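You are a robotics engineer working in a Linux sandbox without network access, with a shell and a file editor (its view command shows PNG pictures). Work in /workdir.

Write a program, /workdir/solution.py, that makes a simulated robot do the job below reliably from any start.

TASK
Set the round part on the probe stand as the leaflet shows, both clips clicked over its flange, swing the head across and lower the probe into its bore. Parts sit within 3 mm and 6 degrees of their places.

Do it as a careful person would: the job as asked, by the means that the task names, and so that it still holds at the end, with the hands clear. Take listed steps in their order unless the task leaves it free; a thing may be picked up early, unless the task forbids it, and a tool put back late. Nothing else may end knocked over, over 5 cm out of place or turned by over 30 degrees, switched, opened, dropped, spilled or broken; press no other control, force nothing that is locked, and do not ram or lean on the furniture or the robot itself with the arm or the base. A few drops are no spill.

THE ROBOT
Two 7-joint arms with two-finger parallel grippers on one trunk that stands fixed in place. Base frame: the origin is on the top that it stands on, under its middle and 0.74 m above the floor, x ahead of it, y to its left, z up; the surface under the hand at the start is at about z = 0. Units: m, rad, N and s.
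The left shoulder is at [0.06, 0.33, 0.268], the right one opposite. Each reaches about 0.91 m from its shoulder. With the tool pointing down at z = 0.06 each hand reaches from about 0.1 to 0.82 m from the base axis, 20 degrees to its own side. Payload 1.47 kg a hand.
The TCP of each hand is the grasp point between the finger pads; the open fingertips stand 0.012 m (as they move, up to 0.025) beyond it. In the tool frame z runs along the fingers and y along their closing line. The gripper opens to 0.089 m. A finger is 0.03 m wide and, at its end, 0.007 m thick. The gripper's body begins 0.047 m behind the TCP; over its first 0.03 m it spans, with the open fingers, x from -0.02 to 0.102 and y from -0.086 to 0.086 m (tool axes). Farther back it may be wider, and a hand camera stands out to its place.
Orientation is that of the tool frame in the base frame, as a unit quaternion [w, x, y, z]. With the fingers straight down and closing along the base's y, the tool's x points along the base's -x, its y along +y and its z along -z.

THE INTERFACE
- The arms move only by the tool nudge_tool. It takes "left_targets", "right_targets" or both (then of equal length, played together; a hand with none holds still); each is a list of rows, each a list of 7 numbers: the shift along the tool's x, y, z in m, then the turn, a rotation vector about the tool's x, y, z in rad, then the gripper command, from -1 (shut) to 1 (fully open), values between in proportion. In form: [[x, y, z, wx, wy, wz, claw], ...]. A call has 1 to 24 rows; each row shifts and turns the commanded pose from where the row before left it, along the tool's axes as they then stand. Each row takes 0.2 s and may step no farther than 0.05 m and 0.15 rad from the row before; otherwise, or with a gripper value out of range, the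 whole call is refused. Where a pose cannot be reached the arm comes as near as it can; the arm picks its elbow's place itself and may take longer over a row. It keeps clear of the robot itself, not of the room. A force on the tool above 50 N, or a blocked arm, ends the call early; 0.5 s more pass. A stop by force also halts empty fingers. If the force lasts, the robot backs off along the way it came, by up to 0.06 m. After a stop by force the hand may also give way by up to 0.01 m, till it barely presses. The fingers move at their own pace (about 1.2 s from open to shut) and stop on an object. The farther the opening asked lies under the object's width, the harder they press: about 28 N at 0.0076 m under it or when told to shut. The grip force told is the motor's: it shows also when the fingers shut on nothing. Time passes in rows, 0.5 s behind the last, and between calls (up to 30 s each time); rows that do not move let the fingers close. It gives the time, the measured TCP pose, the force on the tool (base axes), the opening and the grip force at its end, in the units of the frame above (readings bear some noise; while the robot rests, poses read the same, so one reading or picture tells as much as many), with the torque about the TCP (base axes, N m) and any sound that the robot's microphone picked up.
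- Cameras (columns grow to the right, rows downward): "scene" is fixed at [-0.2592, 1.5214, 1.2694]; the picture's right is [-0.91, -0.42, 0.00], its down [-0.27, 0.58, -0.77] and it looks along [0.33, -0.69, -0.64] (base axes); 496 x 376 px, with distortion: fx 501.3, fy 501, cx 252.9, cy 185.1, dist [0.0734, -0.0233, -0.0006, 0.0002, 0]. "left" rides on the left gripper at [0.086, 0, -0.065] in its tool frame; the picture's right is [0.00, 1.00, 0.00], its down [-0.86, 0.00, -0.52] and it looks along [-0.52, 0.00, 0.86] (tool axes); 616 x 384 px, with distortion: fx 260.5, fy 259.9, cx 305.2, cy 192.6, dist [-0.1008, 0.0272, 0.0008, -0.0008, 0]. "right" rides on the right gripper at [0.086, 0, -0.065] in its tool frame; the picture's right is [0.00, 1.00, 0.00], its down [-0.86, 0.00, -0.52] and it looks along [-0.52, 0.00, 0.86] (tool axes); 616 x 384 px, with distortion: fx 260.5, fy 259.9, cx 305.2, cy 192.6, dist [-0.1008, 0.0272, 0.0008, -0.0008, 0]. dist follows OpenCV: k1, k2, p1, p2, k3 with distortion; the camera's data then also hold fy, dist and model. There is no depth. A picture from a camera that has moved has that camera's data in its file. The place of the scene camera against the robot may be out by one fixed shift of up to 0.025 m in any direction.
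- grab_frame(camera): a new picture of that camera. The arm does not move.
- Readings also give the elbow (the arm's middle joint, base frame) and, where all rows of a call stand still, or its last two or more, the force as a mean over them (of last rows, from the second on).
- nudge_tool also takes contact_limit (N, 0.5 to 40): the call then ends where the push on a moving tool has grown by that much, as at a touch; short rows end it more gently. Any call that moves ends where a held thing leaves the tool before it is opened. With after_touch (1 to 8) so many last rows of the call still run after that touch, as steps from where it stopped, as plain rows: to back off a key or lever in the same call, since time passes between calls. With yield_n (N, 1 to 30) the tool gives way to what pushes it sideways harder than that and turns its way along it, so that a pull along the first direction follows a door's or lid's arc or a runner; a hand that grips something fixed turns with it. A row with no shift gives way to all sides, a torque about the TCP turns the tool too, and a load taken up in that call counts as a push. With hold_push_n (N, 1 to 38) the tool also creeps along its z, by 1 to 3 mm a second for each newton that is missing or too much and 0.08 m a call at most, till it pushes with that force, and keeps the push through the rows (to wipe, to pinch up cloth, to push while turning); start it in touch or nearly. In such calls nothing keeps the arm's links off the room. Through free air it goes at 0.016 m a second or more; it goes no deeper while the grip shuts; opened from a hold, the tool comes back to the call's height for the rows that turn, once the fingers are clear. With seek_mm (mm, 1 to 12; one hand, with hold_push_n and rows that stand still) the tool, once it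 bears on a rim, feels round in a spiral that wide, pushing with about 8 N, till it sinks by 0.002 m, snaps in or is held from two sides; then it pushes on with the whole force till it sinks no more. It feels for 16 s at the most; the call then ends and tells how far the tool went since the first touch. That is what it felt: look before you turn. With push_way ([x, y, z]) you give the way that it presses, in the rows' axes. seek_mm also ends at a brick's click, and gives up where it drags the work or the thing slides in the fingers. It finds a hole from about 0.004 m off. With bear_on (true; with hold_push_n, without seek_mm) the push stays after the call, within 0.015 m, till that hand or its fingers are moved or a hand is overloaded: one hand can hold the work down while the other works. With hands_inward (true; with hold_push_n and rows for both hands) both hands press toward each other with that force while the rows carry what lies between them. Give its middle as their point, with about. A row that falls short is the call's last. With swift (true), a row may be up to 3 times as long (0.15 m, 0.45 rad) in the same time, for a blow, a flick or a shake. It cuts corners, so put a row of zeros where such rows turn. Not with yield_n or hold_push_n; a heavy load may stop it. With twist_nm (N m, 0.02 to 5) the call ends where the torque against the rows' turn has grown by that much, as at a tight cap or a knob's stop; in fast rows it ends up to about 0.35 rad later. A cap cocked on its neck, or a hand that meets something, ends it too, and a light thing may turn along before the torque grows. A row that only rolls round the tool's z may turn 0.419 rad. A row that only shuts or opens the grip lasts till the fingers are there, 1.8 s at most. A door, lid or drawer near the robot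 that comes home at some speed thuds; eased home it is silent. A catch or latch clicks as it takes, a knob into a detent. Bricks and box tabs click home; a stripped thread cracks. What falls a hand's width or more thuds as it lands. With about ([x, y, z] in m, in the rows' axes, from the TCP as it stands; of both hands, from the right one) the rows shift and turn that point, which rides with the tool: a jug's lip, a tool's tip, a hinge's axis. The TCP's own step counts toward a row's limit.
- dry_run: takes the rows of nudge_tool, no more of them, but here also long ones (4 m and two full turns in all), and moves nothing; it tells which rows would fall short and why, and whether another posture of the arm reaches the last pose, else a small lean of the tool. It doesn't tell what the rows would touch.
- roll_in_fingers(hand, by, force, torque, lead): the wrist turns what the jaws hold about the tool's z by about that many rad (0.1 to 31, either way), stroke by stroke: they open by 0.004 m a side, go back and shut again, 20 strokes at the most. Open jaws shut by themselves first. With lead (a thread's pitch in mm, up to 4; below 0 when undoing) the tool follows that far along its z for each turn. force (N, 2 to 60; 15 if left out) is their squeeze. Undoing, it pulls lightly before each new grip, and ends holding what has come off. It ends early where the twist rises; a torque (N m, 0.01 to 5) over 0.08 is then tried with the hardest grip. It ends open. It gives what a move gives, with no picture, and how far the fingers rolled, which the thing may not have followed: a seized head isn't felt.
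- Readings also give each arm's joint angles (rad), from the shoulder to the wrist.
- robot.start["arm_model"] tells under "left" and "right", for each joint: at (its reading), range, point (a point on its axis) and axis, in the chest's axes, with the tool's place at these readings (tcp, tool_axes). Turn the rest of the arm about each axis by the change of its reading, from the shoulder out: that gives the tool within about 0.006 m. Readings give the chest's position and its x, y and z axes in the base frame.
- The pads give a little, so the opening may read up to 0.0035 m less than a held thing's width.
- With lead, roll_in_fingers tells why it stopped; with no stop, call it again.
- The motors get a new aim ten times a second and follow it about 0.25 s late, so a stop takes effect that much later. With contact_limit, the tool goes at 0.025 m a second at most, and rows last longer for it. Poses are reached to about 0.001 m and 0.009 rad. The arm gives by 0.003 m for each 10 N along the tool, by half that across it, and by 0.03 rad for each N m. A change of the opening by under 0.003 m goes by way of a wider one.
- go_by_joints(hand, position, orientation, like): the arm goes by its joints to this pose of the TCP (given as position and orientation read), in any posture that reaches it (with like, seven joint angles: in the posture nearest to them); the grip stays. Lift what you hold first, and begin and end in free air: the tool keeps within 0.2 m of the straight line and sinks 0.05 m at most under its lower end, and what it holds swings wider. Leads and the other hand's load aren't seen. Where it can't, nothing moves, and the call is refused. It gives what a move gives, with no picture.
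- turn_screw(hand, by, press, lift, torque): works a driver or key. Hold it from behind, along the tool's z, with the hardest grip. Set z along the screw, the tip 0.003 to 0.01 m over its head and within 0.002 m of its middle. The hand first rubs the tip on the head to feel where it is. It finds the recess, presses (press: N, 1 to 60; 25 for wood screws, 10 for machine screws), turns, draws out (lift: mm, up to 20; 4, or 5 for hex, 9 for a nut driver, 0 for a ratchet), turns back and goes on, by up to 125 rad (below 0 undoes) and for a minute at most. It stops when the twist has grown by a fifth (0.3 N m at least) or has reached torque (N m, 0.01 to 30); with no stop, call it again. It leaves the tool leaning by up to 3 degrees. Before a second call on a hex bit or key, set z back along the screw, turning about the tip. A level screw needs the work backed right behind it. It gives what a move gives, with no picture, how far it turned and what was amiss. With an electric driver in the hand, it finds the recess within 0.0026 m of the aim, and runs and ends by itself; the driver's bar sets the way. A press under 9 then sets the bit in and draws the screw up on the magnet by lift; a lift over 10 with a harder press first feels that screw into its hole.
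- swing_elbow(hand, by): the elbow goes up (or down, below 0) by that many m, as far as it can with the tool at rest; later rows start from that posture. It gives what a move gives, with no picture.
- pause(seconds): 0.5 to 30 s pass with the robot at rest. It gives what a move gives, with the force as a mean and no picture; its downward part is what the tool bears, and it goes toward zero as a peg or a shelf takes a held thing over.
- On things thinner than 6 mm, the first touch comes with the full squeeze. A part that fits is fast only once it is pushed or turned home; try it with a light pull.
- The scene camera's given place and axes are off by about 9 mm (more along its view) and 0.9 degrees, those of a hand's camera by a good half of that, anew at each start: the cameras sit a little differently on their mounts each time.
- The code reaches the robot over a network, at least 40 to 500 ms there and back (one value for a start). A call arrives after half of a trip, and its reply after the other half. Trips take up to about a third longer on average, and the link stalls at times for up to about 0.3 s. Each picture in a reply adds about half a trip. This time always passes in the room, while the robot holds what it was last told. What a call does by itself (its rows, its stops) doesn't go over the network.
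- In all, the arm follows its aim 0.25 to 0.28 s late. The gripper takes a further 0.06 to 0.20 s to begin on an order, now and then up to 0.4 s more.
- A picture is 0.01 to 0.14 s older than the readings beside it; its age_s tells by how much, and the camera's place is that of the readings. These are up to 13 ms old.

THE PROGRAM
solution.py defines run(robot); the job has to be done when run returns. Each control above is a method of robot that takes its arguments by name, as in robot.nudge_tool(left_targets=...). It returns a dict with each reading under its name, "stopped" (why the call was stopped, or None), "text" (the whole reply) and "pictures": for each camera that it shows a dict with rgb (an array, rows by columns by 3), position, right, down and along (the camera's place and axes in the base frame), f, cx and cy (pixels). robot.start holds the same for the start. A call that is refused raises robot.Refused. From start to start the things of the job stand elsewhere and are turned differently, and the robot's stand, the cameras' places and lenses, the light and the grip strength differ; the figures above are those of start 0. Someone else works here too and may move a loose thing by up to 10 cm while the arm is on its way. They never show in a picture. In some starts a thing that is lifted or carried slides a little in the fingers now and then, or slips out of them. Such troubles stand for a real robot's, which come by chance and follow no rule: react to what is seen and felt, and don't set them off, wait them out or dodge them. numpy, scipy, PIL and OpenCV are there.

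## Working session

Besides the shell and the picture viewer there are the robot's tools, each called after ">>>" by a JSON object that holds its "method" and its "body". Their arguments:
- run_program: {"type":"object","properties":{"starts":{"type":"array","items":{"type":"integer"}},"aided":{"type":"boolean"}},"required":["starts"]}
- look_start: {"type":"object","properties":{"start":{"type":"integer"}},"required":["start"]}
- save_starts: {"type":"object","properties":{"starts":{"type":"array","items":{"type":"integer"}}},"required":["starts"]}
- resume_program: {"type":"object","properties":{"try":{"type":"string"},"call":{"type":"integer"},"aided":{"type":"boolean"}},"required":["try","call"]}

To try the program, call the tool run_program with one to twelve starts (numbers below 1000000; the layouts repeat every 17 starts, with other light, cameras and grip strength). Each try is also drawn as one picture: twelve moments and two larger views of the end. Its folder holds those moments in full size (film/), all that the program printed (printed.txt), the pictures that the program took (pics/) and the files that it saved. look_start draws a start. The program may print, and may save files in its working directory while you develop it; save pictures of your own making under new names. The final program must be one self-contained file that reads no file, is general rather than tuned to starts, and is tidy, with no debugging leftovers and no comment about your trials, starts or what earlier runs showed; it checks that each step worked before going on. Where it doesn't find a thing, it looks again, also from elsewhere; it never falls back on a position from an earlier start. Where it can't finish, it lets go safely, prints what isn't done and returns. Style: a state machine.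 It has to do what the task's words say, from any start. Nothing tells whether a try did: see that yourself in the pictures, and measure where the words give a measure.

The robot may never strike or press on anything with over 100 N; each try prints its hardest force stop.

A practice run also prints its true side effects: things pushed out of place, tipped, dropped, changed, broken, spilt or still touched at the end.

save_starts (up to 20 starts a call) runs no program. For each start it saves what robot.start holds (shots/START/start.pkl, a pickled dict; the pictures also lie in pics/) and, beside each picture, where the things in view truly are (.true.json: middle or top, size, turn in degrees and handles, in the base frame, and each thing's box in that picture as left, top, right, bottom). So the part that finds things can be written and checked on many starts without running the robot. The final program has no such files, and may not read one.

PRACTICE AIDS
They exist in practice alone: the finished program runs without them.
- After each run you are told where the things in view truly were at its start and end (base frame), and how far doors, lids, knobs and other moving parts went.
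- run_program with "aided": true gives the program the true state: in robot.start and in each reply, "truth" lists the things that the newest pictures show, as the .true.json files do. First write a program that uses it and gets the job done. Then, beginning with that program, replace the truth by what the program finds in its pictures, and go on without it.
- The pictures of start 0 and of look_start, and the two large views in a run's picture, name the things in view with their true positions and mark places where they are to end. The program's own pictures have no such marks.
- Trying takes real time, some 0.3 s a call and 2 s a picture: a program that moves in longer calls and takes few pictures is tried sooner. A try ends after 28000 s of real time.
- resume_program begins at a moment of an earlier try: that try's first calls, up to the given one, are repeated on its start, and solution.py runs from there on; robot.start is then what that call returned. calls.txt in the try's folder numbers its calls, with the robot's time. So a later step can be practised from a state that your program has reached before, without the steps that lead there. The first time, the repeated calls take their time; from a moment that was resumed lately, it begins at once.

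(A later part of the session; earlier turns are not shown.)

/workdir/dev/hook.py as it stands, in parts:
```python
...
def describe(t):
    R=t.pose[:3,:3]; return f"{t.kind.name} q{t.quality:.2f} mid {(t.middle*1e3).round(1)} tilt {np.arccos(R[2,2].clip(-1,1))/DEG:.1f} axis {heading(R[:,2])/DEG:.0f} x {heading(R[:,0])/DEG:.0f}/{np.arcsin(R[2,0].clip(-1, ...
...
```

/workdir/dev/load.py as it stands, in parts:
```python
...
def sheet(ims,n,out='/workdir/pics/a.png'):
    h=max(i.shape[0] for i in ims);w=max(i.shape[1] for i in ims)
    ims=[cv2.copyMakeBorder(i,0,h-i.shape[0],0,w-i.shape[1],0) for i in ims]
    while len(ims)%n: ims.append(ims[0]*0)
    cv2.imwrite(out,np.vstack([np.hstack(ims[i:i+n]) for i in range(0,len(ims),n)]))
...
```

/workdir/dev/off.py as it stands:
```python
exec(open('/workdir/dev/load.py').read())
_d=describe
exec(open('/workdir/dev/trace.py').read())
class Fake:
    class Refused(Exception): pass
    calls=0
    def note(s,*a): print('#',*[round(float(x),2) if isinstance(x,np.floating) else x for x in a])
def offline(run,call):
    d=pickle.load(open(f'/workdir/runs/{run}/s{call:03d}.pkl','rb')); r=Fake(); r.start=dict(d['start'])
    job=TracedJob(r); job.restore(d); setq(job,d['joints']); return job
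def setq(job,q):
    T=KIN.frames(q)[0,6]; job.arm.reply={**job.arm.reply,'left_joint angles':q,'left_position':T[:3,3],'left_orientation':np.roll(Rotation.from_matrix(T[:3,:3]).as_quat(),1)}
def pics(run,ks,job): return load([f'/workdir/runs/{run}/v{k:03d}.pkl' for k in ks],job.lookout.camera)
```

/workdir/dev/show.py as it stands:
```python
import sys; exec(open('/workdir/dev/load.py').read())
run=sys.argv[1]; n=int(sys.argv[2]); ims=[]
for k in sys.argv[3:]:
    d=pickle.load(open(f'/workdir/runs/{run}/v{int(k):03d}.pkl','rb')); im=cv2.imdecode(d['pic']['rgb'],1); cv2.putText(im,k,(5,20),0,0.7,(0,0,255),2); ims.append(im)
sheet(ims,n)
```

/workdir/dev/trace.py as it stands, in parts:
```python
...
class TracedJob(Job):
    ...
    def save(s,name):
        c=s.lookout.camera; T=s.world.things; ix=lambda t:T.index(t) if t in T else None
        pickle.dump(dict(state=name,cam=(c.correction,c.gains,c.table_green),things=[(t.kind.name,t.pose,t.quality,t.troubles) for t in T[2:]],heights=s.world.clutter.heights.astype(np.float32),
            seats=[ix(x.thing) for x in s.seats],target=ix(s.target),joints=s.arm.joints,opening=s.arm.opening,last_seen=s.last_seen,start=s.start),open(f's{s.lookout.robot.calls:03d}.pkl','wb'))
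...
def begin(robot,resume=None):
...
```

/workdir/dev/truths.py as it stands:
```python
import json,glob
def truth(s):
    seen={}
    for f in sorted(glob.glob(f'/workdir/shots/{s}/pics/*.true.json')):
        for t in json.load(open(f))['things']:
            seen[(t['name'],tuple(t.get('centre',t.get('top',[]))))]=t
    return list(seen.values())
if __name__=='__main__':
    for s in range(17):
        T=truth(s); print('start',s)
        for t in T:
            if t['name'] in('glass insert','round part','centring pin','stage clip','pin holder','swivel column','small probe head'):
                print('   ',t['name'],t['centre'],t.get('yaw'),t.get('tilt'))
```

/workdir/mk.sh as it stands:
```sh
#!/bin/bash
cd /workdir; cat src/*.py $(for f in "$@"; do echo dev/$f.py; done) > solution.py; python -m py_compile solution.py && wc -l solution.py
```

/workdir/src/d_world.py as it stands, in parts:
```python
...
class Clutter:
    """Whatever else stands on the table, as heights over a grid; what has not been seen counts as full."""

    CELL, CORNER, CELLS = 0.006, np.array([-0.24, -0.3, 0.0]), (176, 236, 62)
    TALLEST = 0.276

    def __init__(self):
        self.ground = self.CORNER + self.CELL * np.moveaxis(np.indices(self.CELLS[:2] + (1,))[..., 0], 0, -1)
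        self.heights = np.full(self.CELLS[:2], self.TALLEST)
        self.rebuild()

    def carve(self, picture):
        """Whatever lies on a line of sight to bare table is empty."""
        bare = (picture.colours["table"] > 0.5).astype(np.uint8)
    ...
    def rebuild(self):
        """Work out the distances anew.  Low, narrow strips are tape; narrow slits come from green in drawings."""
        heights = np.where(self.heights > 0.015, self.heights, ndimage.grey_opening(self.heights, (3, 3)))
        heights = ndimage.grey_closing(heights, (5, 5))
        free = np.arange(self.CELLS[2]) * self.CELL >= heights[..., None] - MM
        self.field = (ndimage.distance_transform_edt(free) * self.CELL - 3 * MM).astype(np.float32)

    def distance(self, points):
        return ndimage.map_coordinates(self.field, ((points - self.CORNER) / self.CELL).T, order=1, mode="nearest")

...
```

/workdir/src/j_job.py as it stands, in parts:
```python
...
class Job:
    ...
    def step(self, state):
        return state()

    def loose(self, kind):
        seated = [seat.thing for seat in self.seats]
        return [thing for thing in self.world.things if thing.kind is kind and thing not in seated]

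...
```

```bash
cd /workdir; ./lg 020_start4; python dev/show.py 020_start4 3 0 1 2 3 4 5 6 7 8 9 10
```

```text
263 t490.6 go -> [295.5 589.5 278. ] F [-0.3, 0.2, 0.8] gap 88.9 0.1 [-0.6 -0.1 -0.5 2.1 0.4 1.6 2.3]
264 t491.9 go -> [340.9 628.6 365.8] F [0.4, -0.3, 0.8] gap 88.9 0.0 [-0.6 -0.3 -0.2 2. 0.1 1.4 2.3]
265 PIC v000
266 t494.8 go -> [435.4 516.3 308.6] F [0.2, 0.1, 0.7] gap 88.9 0.0 [ 0.7 0. -0.7 2. -0.7 1.7 2.2] POSTURE [ 1. 0. -1.1 2. -0.7 1.6 2.2]
267 PIC v001
# spin 30 0.96 40.0 [ 0.96 -0.83 -1.21 1.86 -0.76 1.63 -2.77]
# spin 45 0.87 40.0 [ 0.91 -0.73 -1.23 1.88 -0.68 1.56 -2.57]
# spin 60 0.81 40.0 [ 0.79 -0.54 -1.25 1.9 -0.51 1.45 -2.43]
# spin 75 0.76 33.23 [ 0.38 -0.22 -1.04 1.92 -0.19 1.34 -2.43]
# spin 90 0.71 30.99 [ 0.4 -0.22 -1.05 1.92 -0.2 1.34 -2.17]
# spin 105 0.67 33.22 [ 0.41 -0.23 -1.06 1.92 -0.2 1.34 -1.9 ]
# spin 120 0.62 40.0 [ 0.42 -0.23 -1.07 1.92 -0.21 1.34 -1.63]
# spin 135 0.59 40.0 [ 0.44 -0.24 -1.08 1.92 -0.21 1.34 -1.37]
# spin 150 0.55 40.0 [-0.22 -0.12 -0.51 1.92 -0.06 1.32 -1.23]
# spin 165 0.51 31.79 [-0.18 -0.12 -0.55 1.92 -0.06 1.32 -0.97]
# spin 180 0.48 28.03 [-0.14 -0.12 -0.59 1.92 -0.07 1.32 -0.7 ]
# spin 195 0.45 31.78 [-0.1 -0.13 -0.62 1.92 -0.08 1.32 -0.43]
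# spin 210 0.43 40.0 [-0.06 -0.13 -0.66 1.92 -0.08 1.32 -0.17]
# spin 225 0.41 40.0 [-0.02 -0.13 -0.69 1.92 -0.09 1.32 0.1 ]
# spin 240 0.38 40.0 [ 0.01 -0.14 -0.72 1.92 -0.09 1.32 0.37]
# spin 255 0.37 40.0 [ 0.05 -0.14 -0.75 1.92 -0.1 1.32 0.63]
# spin 270 0.35 40.0 [ 0.08 -0.15 -0.78 1.92 -0.11 1.32 0.9 ]
# spin 285 0.34 40.0 [-0.46 -0.11 -0.28 1.92 -0.03 1.32 1.1 ]
# spin 300 0.33 40.0 [-0.41 -0.11 -0.33 1.92 -0.04 1.32 1.37]
# spin 315 0.36 40.0 [-0.35 -0.11 -0.38 1.92 -0.04 1.32 1.63]
268 t496.9 nudge1 [0. 0. 0.] c0.24 -> [435.5 516.8 308.5] F [0.7, 0.4, -0.6] gap 54.6 0.1
269 t499.0 go -> [386.2 639.7 307.7] F [0.2, -0.2, 0.4] gap 54.6 0.1 [-0.4 -0.1 -0.3 1.9 -0. 1.3 1.4]
270 PIC v002
271 t502.2 nudge10 [-0. 0. 45.] c0.24 {lim4} -> [386.3 638.8 262.6] F [0.3, 0.0, 0.2] gap 54.6 0.1
272 t503.9 nudge1 [0. 0. 0.] c-1.00 -> [386.3 638.9 262.7] F [-0.2, -0.6, 0.7] gap 29.3 27.5
273 PIC v003
274 t505.4 nudge3 [ 5.2 -9.3 0. ] c-1.00 {lim12} -> [375.8 638.3 262.8] F [4.3, 0.2, -0.3] gap 29.3 28.3
# angle 5 [-0.05 0.11 0.29]
275 t506.6 nudge3 [ 5.2 -9.3 0. ] c-1.00 {lim12} -> [365.4 637.2 262.8] F [2.6, -0.4, 0.6] gap 29.3 27.4
# angle 10 [ 0.24 -0.37 0.24]
276 t508.7 nudge3 [ 5.2 -9.3 0. ] c-1.00 {lim12} -> [355.1 635. 262.7] F [1.9, 1.4, 0.4] gap 29.3 27.5
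# angle 15 [-0.26 0.35 0.29]
277 t509.9 nudge3 [ 5.2 -9.3 0. ] c-1.00 {lim12} -> [345.1 631.7 262.9] F [1.6, 2.2, -3.6] gap 29.3 27.9
# angle 20 [ 0.25 -0.34 0.26]
278 t511.2 nudge3 [ 5.2 -9.3 -0. ] c-1.00 {lim12} -> [334.6 628. 262.9] F [1.0, 3.0, -3.1] gap 29.3 27.8
# angle 25 [ 0.32 -0.19 0.19]
279 t512.5 nudge3 [ 5.2 -9.3 0. ] c-1.00 {lim12} -> [326. 622.9 263.1] F [1.3, 4.2, -2.1] gap 29.3 27.9
# angle 30 [ 0.15 -0.17 0.25]
280 t513.8 nudge3 [ 5.2 -9.3 -0. ] c-1.00 {lim12} -> [316.8 617.3 262.9] F [1.9, 2.8, -1.2] gap 29.3 28.5
# angle 35 [-0.27 0.25 0.3 ]
281 t515.0 nudge3 [ 5.2 -9.3 -0. ] c-1.00 {lim12} -> [308.3 610.8 263.2] F [1.3, 4.0, -3.0] gap 29.3 28.3
# angle 40 [ 0.36 -0.18 0.33]
282 t516.2 nudge3 [ 5.2 -9.3 0. ] c-1.00 {lim12} -> [300.2 603.4 263.1] F [0.9, 3.6, -1.5] gap 29.3 27.1
# angle 45 [ 0.2 -0.07 0.44]
283 t517.5 nudge3 [ 5.2 -9.3 0. ] c-1.00 {lim12} -> [293.4 596.1 263. ] F [0.3, 3.4, -2.0] gap 29.3 27.9
# angle 50 [ 0.38 -0.15 0.25]
284 t518.7 nudge3 [ 5.2 -9.3 -0. ] c-1.00 {lim12} -> [287. 587.6 263.3] F [1.0, 2.2, -1.2] gap 29.3 27.8
# angle 55 [ 0.23 -0.02 0.41]
285 t520.0 nudge3 [ 5.2 -9.3 -0. ] c-1.00 {lim12} -> [281.3 578.4 263.1] F [-0.4, 4.6, -0.4] gap 29.3 27.2
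# angle 60 [-0.25 0.1 0.3 ]
286 t521.2 nudge3 [ 5.2 -9.3 0. ] c-1.00 {lim12} -> [276.2 569. 263.2] F [1.0, 2.9, -1.5] gap 29.3 27.8
# angle 65 [-0.16 -0.02 0.28]
287 t522.5 nudge3 [ 5.2 -9.3 -0. ] c-1.00 {lim12} -> [272.2 559. 263.3] F [-1.1, 2.9, -1.4] gap 29.3 27.5
# angle 70 [ 0.14 -0.04 0.16]
288 t523.7 nudge3 [ 5.2 -9.3 0. ] c-1.00 {lim12} -> [269. 549.1 263.3] F [0.1, 4.0, -2.7] gap 29.3 27.9
# angle 75 [0.04 0.04 0.33]
289 t525.0 nudge3 [ 5.2 -9.3 0. ] c-1.00 {lim12} -> [266.7 538.6 263.1] F [-2.6, 3.8, -1.4] gap 29.3 27.9
# angle 80 [0.28 0.06 0.29]
290 t526.4 nudge3 [ 5.2 -9.3 -0. ] c-1.00 {lim12} -> [265.3 527.1 263.3] F [-2.0, 3.0, 0.1] gap 29.3 27.6
# angle 85 [-0.01 -0.04 0.42]
291 t527.6 nudge3 [ 5.2 -9.3 0. ] c-1.00 {lim12} -> [265. 518.6 263.1] F [-0.3, 8.5, -1.1] gap 29.3 27.7 heard: click
# angle 90 [ 0.14 -0.01 0.22]
292 t528.8 nudge3 [ 5.2 -9.3 -0. ] c-1.00 {lim12} -> [264.4 518.8 263.5] F [-2.1, 2.8, -0.4] gap 29.3 28.1 stopped in row 3 touch
# angle 95 [0.28 0.04 0.45]
293 PIC v004
294 t530.5 nudge4 [ 1. -1.3 0.8] c-1.00 -> [264.3 518.3 263.5] F [-3.5, 4.2, 0.2] gap 29.3 28.2
295 t531.9 nudge4 [-0. -0. 5.] c-1.00 {lim12} -> [264.3 518.4 261.2] F [-4.7, 2.9, 4.0] gap 29.3 28.2
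296 t533.4 nudge4 [-0. -0. 5.] c-1.00 {lim12} -> [264.1 518.7 255.4] F [-3.9, 4.1, 3.9] gap 29.3 27.9
297 t534.8 nudge4 [-0. -0. 5.] c-1.00 {lim12} -> [264. 518.2 251.2] F [-1.7, 5.4, 4.4] gap 29.3 28.1
298 t536.3 nudge4 [-0. -0. 5.] c-1.00 {lim12} -> [264. 518.3 246.1] F [-1.8, 4.6, 3.8] gap 29.3 27.6
299 t537.7 nudge4 [-0. -0. 5.] c-1.00 {lim12} -> [264. 518.2 240.2] F [-5.6, 3.6, 4.0] gap 29.3 28.2
300 t539.2 nudge4 [-0. -0. 5.] c-1.00 {lim12} -> [264. 518.4 235.4] F [-5.8, 3.8, 4.4] gap 29.3 27.8
301 t540.6 nudge4 [-0. -0. 5.] c-1.00 {lim12} -> [264.3 518.2 230.8] F [-4.3, 4.1, 3.6] gap 29.3 27.7
302 t542.1 nudge4 [-0. -0. 5.] c-1.00 {lim12} -> [264.2 518.2 225.6] F [-5.6, 4.3, 3.9] gap 29.3 27.7
303 t543.5 nudge4 [-0. -0. 5.] c-1.00 {lim12} -> [264.3 518.4 221.3] F [-3.5, 4.6, 4.6] gap 29.3 27.9
304 t545.0 nudge4 [-0. -0. 5.] c-1.00 {lim12} -> [264. 518.2 215.2] F [-5.4, 3.8, 3.4] gap 29.3 27.8
305 t546.4 nudge4 [-0. -0. 5.] c-1.00 {lim12} -> [264.1 518.2 213.6] F [-8.4, 1.9, 11.2] gap 29.3 27.6
306 t548.1 nudge4 [-0. -0. 5.] c-1.00 {lim12} -> [264.1 518.3 213.8] F [-1.5, 2.0, -0.7] gap 29.3 27.7 stopped in row 4 touch
307 PIC v005
308 t550.4 nudge1 [0. 0. 0.] c0.24 -> [265. 516.6 212.7] F [0.2, 0.7, -0.8] gap 55.4 0.1
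309 t553.2 nudge11 [ 0.1 0.2 -70. ] c0.24 -> [264.6 516.8 281.8] F [0.3, -0.9, -0.4] gap 55.4 0.1
310 t554.9 nudge1 [0. 0. 0.] c1.00 -> [264.5 516.6 281.9] F [-0.5, 0.5, 0.5] gap 88.8 0.0
311 t556.2 go -> [282.5 485.3 294.9] F [-0.3, -0.4, -0.1] gap 88.8 0.1 [-0.4 -0.6 0.1 2.4 -0.3 1.5 2.8]
312 t557.6 go -> [290.8 416.8 145.1] F [0.7, -0.5, 0.5] gap 88.8 0.1 [ 0. -0.3 0.3 2.8 -0.7 1.3 2.5]
313 PIC v006
314 t560.0 go -> [313.3 482.9 392.5] F [-0.1, 0.0, 0.7] gap 88.8 0.0 [-0.3 -0.8 0.1 2.4 -0.4 1.4 1.8]
315 t561.9 go -> [262.9 522.1 202.2] F [0.0, 0.8, -0.9] gap 88.8 0.1 [-0.7 -0.6 -0.1 2.6 0.1 1.2 1. ]
316 PIC v007
317 t564.3 go -> [243.2 513.1 266.2] F [0.1, 1.0, 0.2] gap 88.8 0.1 [-1. -0.6 -0. 2.5 0.3 1.5 0. ]
318 t568.0 go -> [164. 543.9 145.5] F [0.0, -0.7, 0.6] gap 88.8 0.0 [-1.7 -0.4 -0.2 2.8 0.7 1.3 -2.5]
319 PIC v008
320 t570.2 go -> [283.5 493.2 332.7] F [0.8, -0.7, 0.8] gap 88.8 0.0 [-0.9 -0.7 0.2 2.4 0.1 1.5 -1.8]
321 t571.4 go -> [309.5 491.3 315.7] F [0.1, 0.7, 0.4] gap 88.8 0.2 [-0.7 -0.6 0.1 2.4 -0.1 1.4 -1.6]
322 PIC v009
323 t573.9 go -> [294.4 646.2 258.8] F [-0.2, 0.1, 0.1] gap 88.8 0.0 [-1.4 0.4 0.3 1.6 0.3 2. -2.6]
324 PIC v010
```

View /workdir/pics/a.png

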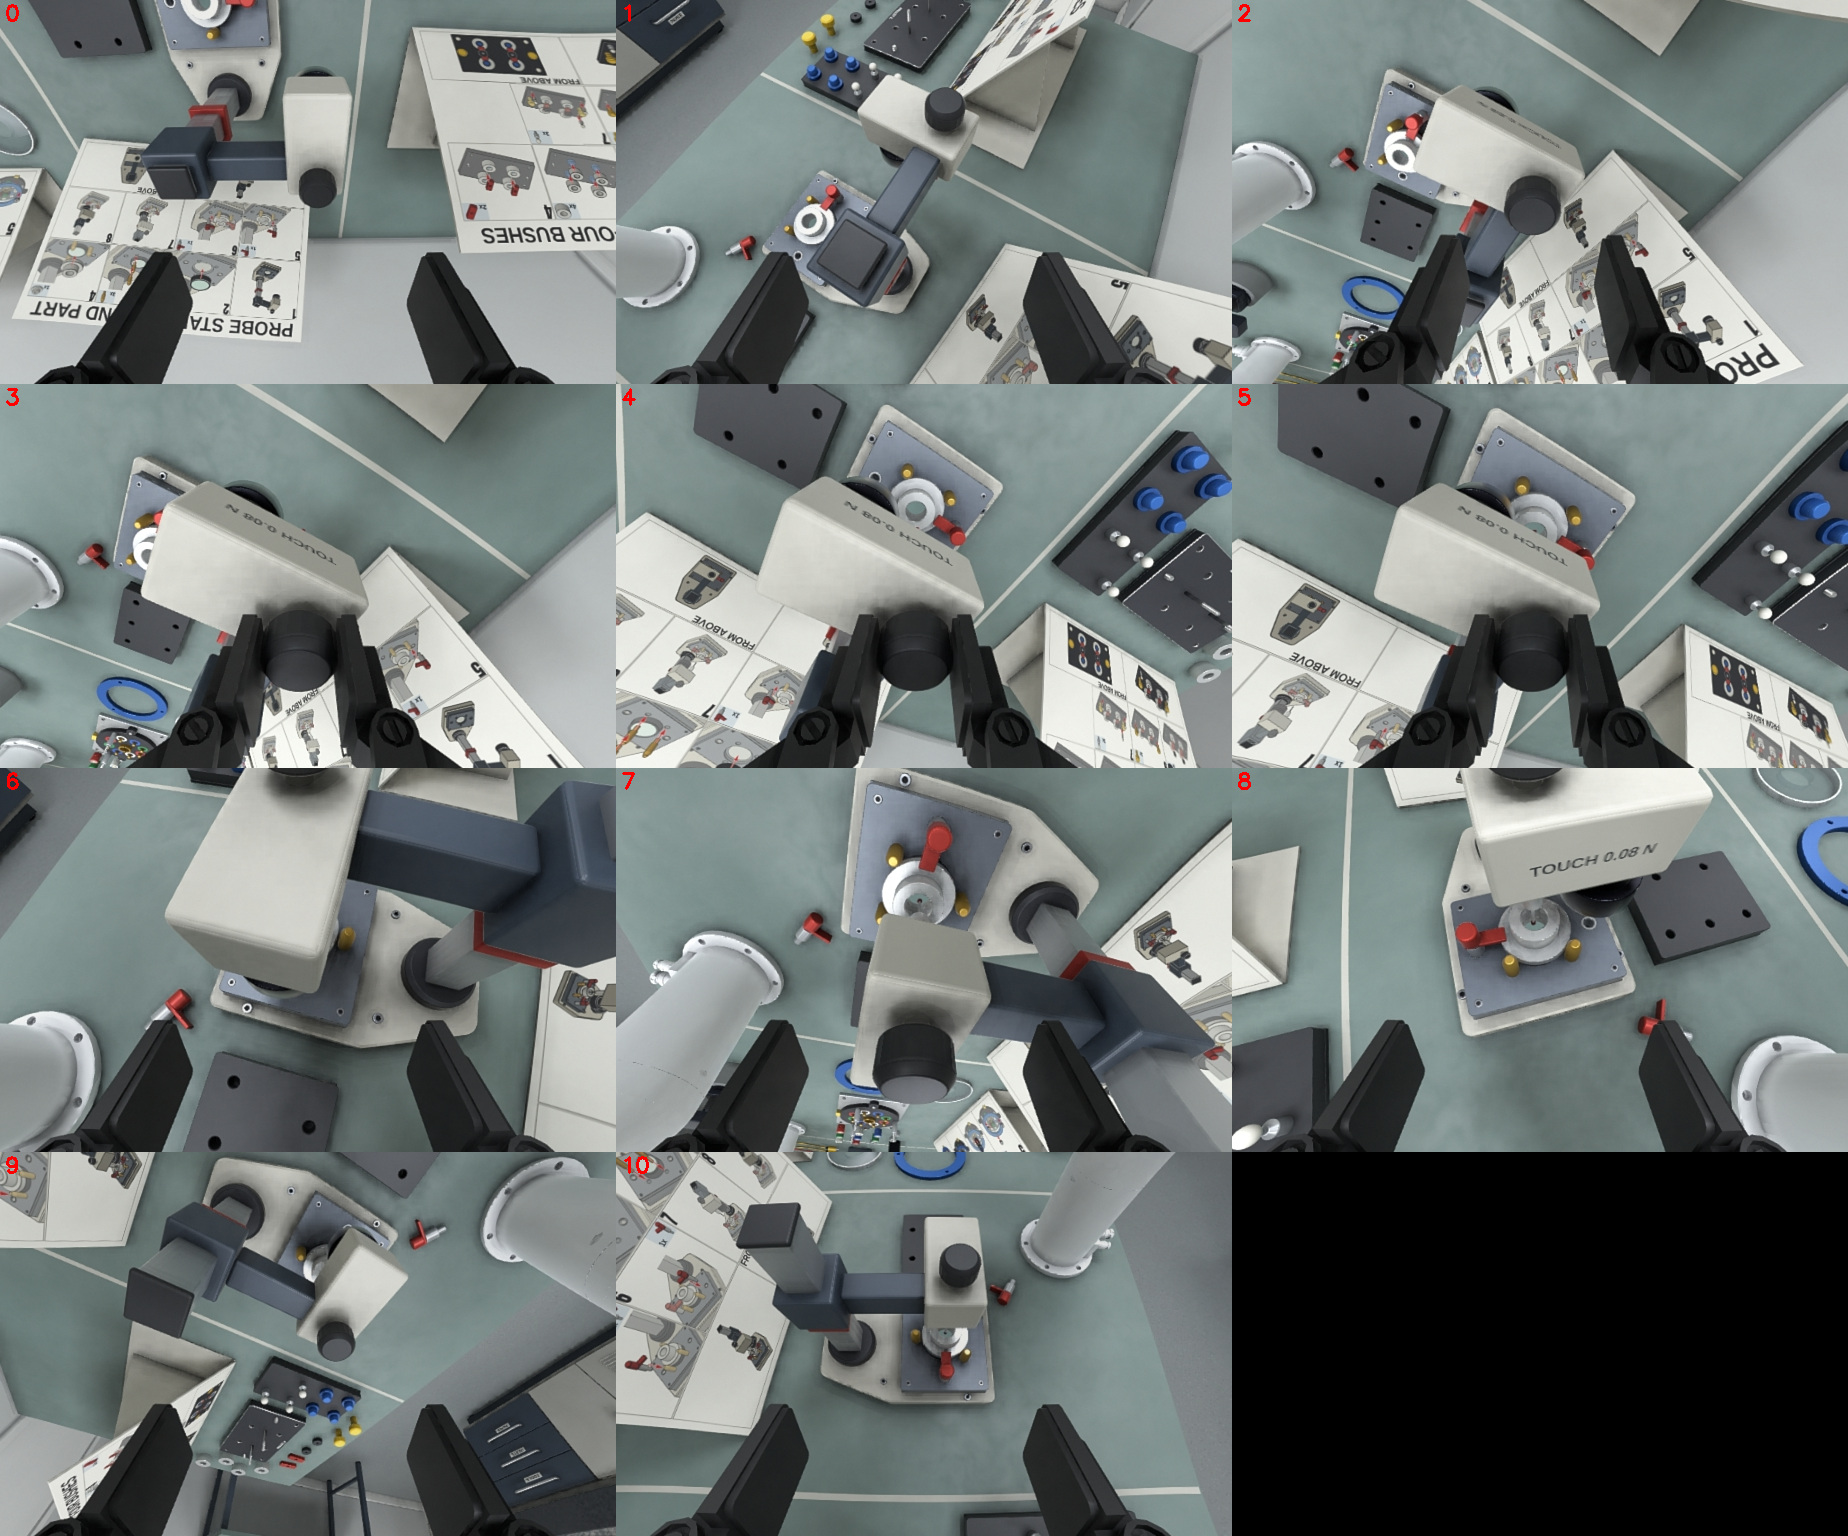

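```bash
cd /workdir; python - <<'E'
exec(open('dev/truths.py').read().split("if __name__")[0])
from collections import defaultdict
D=defaultdict(list)
for s in range(17):
    for t in truth(s):
        if 'foot_top_z' in t: D[t['name']].append((s,t['foot_top_z'][1],t['centre'],t['size']))
for n,v in D.items():
    print(n,len(v),'top',max(x[1] for x in v),'size',v[0][3],'x',min(x[2][0] for x in v),max(x[2][0] for x in v),'y',min(x[2][1] for x in v),max(x[2][1] for x in v))
for s in range(17): print(s,[(t['name'][:8],t['centre'][:2],t['yaw']) for t in truth(s) if t['name'].startswith('leaflet')])
E
nproc; free -g
```

```text
glass insert 17 top 0.014 size [0.052, 0.052, 0.014] x 0.092 0.379 y 0.204 0.699
round part 17 top 0.024 size [0.058, 0.058, 0.024] x 0.077 0.412 y 0.182 0.769
centring pin 51 top 0.037 size [0.012, 0.012, 0.037] x 0.057 0.477 y 0.001 0.607
stage clip 33 top 0.039 size [0.016, 0.035, 0.048] x 0.067 0.408 y 0.078 0.651
leaflet 17 top 0.265 size [0.42, 0.193, 0.265] x 0.392 0.623 y -0.315 0.835
blue mandrel 53 top 0.041 size [0.028, 0.028, 0.033] x 0.058 0.112 y 0.604 0.904
datum ball 32 top 0.054 size [0.014, 0.014, 0.046] x 0.166 0.22 y 0.55 0.85
carrying knob 15 top 0.04 size [0.028, 0.028, 0.04] x -0.01 -0.01 y 0.618 0.818
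mandrel holder 9 top 0.02 size [0.096, 0.204, 0.02] x 0.139 0.139 y 0.577 0.777
clear window ring 10 top 0.008 size [0.117, 0.117, 0.008] x 0.436 0.436 y -0.129 0.171
blue bezel 5 top 0.008 size [0.149, 0.149, 0.008] x 0.276 0.276 y -0.112 0.188
pin holder 1 top 0.02 size [0.13, 0.104, 0.02] x 0.229 0.229 y 0.129 0.129
inspection pallet 3 top 0.073 size [0.236, 0.14, 0.073] x 0.159 0.159 y 0.785 0.785
lamp housing 1 top 0.065 size [0.192, 0.159, 0.057] x 0.292 0.292 y -0.015 -0.015
black thumb nut 2 top 0.014 size [0.026, 0.026, 0.014] x 0.014 0.014 y 0.742 0.8
0 [('leaflet', [0.623, -0.115], -90.0)]
1 [('leaflet', [0.609, 0.245], -94.0), ('leaflet', [0.393, 0.785], -90.0), ('leaflet', [0.623, -0.315], -90.0)]
2 [('leaflet', [0.581, 0.202], -79.0), ('leaflet', [0.393, 0.785], -90.0)]
3 []
4 [('leaflet', [0.623, -0.115], -90.0)]
5 [('leaflet', [0.571, 0.224], -87.0), ('leaflet', [0.392, 0.785], -90.0)]
6 [('leaflet', [0.623, -0.265], -90.0), ('leaflet', [0.393, 0.835], -90.0), ('leaflet', [0.596, 0.263], -87.0)]
7 []
8 [('leaflet', [0.623, -0.015], -90.0)]
9 [('leaflet', [0.623, -0.115], -90.0)]
10 [('leaflet', [0.623, -0.115], -90.0)]
11 []
12 []
13 [('leaflet', [0.623, -0.115], -90.0)]
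14 [('leaflet', [0.594, 0.181], -88.0)]
15 []
16 []
2
               total        used        free      shared  buff/cache   available
Mem:               3           0           3           0           0           3
Swap:              0           0           0
```

```bash
cd /workdir; git status 2>&1 | head -2; ls runs | tail -3
```

```text
bash: line 98: git: command not found
018_start9
019_start4
020_start4
```

```bash
cd /workdir; python - <<'E'
p='src/d_world.py'; s=open(p).read()
s=s.replace('''    TALLEST = 0.276
''','''    TALLEST = 0.276         # of the leaflets
    KIT_HEIGHT = 0.084      # of the parts and fixtures of other jobs
    STEEPEST = 2.2          # slope of a leaflet, which leans away from the robot
''')
s=s.replace('''        heights = ndimage.grey_closing(heights, (5, 5))
''','''        heights = ndimage.grey_closing(heights, (5, 5))
        rows = np.arange(len(heights))[:, None]
        front = np.maximum.accumulate(np.where(heights < self.KIT_HEIGHT, rows, -len(heights)))
        slope = ndimage.maximum_filter1d(self.STEEPEST * (rows - front + 2) * self.CELL, 9)
        heights = np.minimum(heights, np.maximum(slope, self.KIT_HEIGHT))
''')
open(p,'w').write(s)
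E
cat > t.py <<'E'
exec(open('/workdir/dev/off.py').read())
ims=[]
for run,k in (('018_start4',191),('018_start9',218)):
    job=offline(run,k); c=job.world.clutter
    h=(c.field<0).sum(2)*c.CELL
    for a in (c.heights,h):
        ims.append(cv2.resize(cv2.applyColorMap((a/0.28*255).astype(np.uint8)[::-1,::-1],cv2.COLORMAP_JET),None,fx=2,fy=2,interpolation=0))
sheet(ims,2)
E
python t.py
cat > dev/x.py <<'E'
def run(robot):
    t0=time.time(); job,_=begin(robot); r=job.lookout.robot
    job.step(job.get_ready); job.step(job.find_stand); job.save('choose')
    for kind in job.LOOSE:
        job.seat=next(s for s in job.seats if s.kind is kind)
        for _ in range(kind.count+2):
            todo=[t for t in job.loose(kind) if t.troubles==0]
            try:
                if not todo and len(job.loose(kind))<kind.count: job.step(job.search); continue
                if not todo: break
                job.target=todo[0]; job.step(job.inspect)
            except Setback: pass
    for t in job.world.things: t.troubles=0
    job.save('choose'); r.note('END')
    for t in job.world.things[4:]: r.note('   ',describe(t))
    print('real',round(time.time()-t0),'cpu',round(time.process_time()),'things',len(job.world.things)-4)
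E
./mk.sh hook trace x
```

```text
1546 solution.py
```

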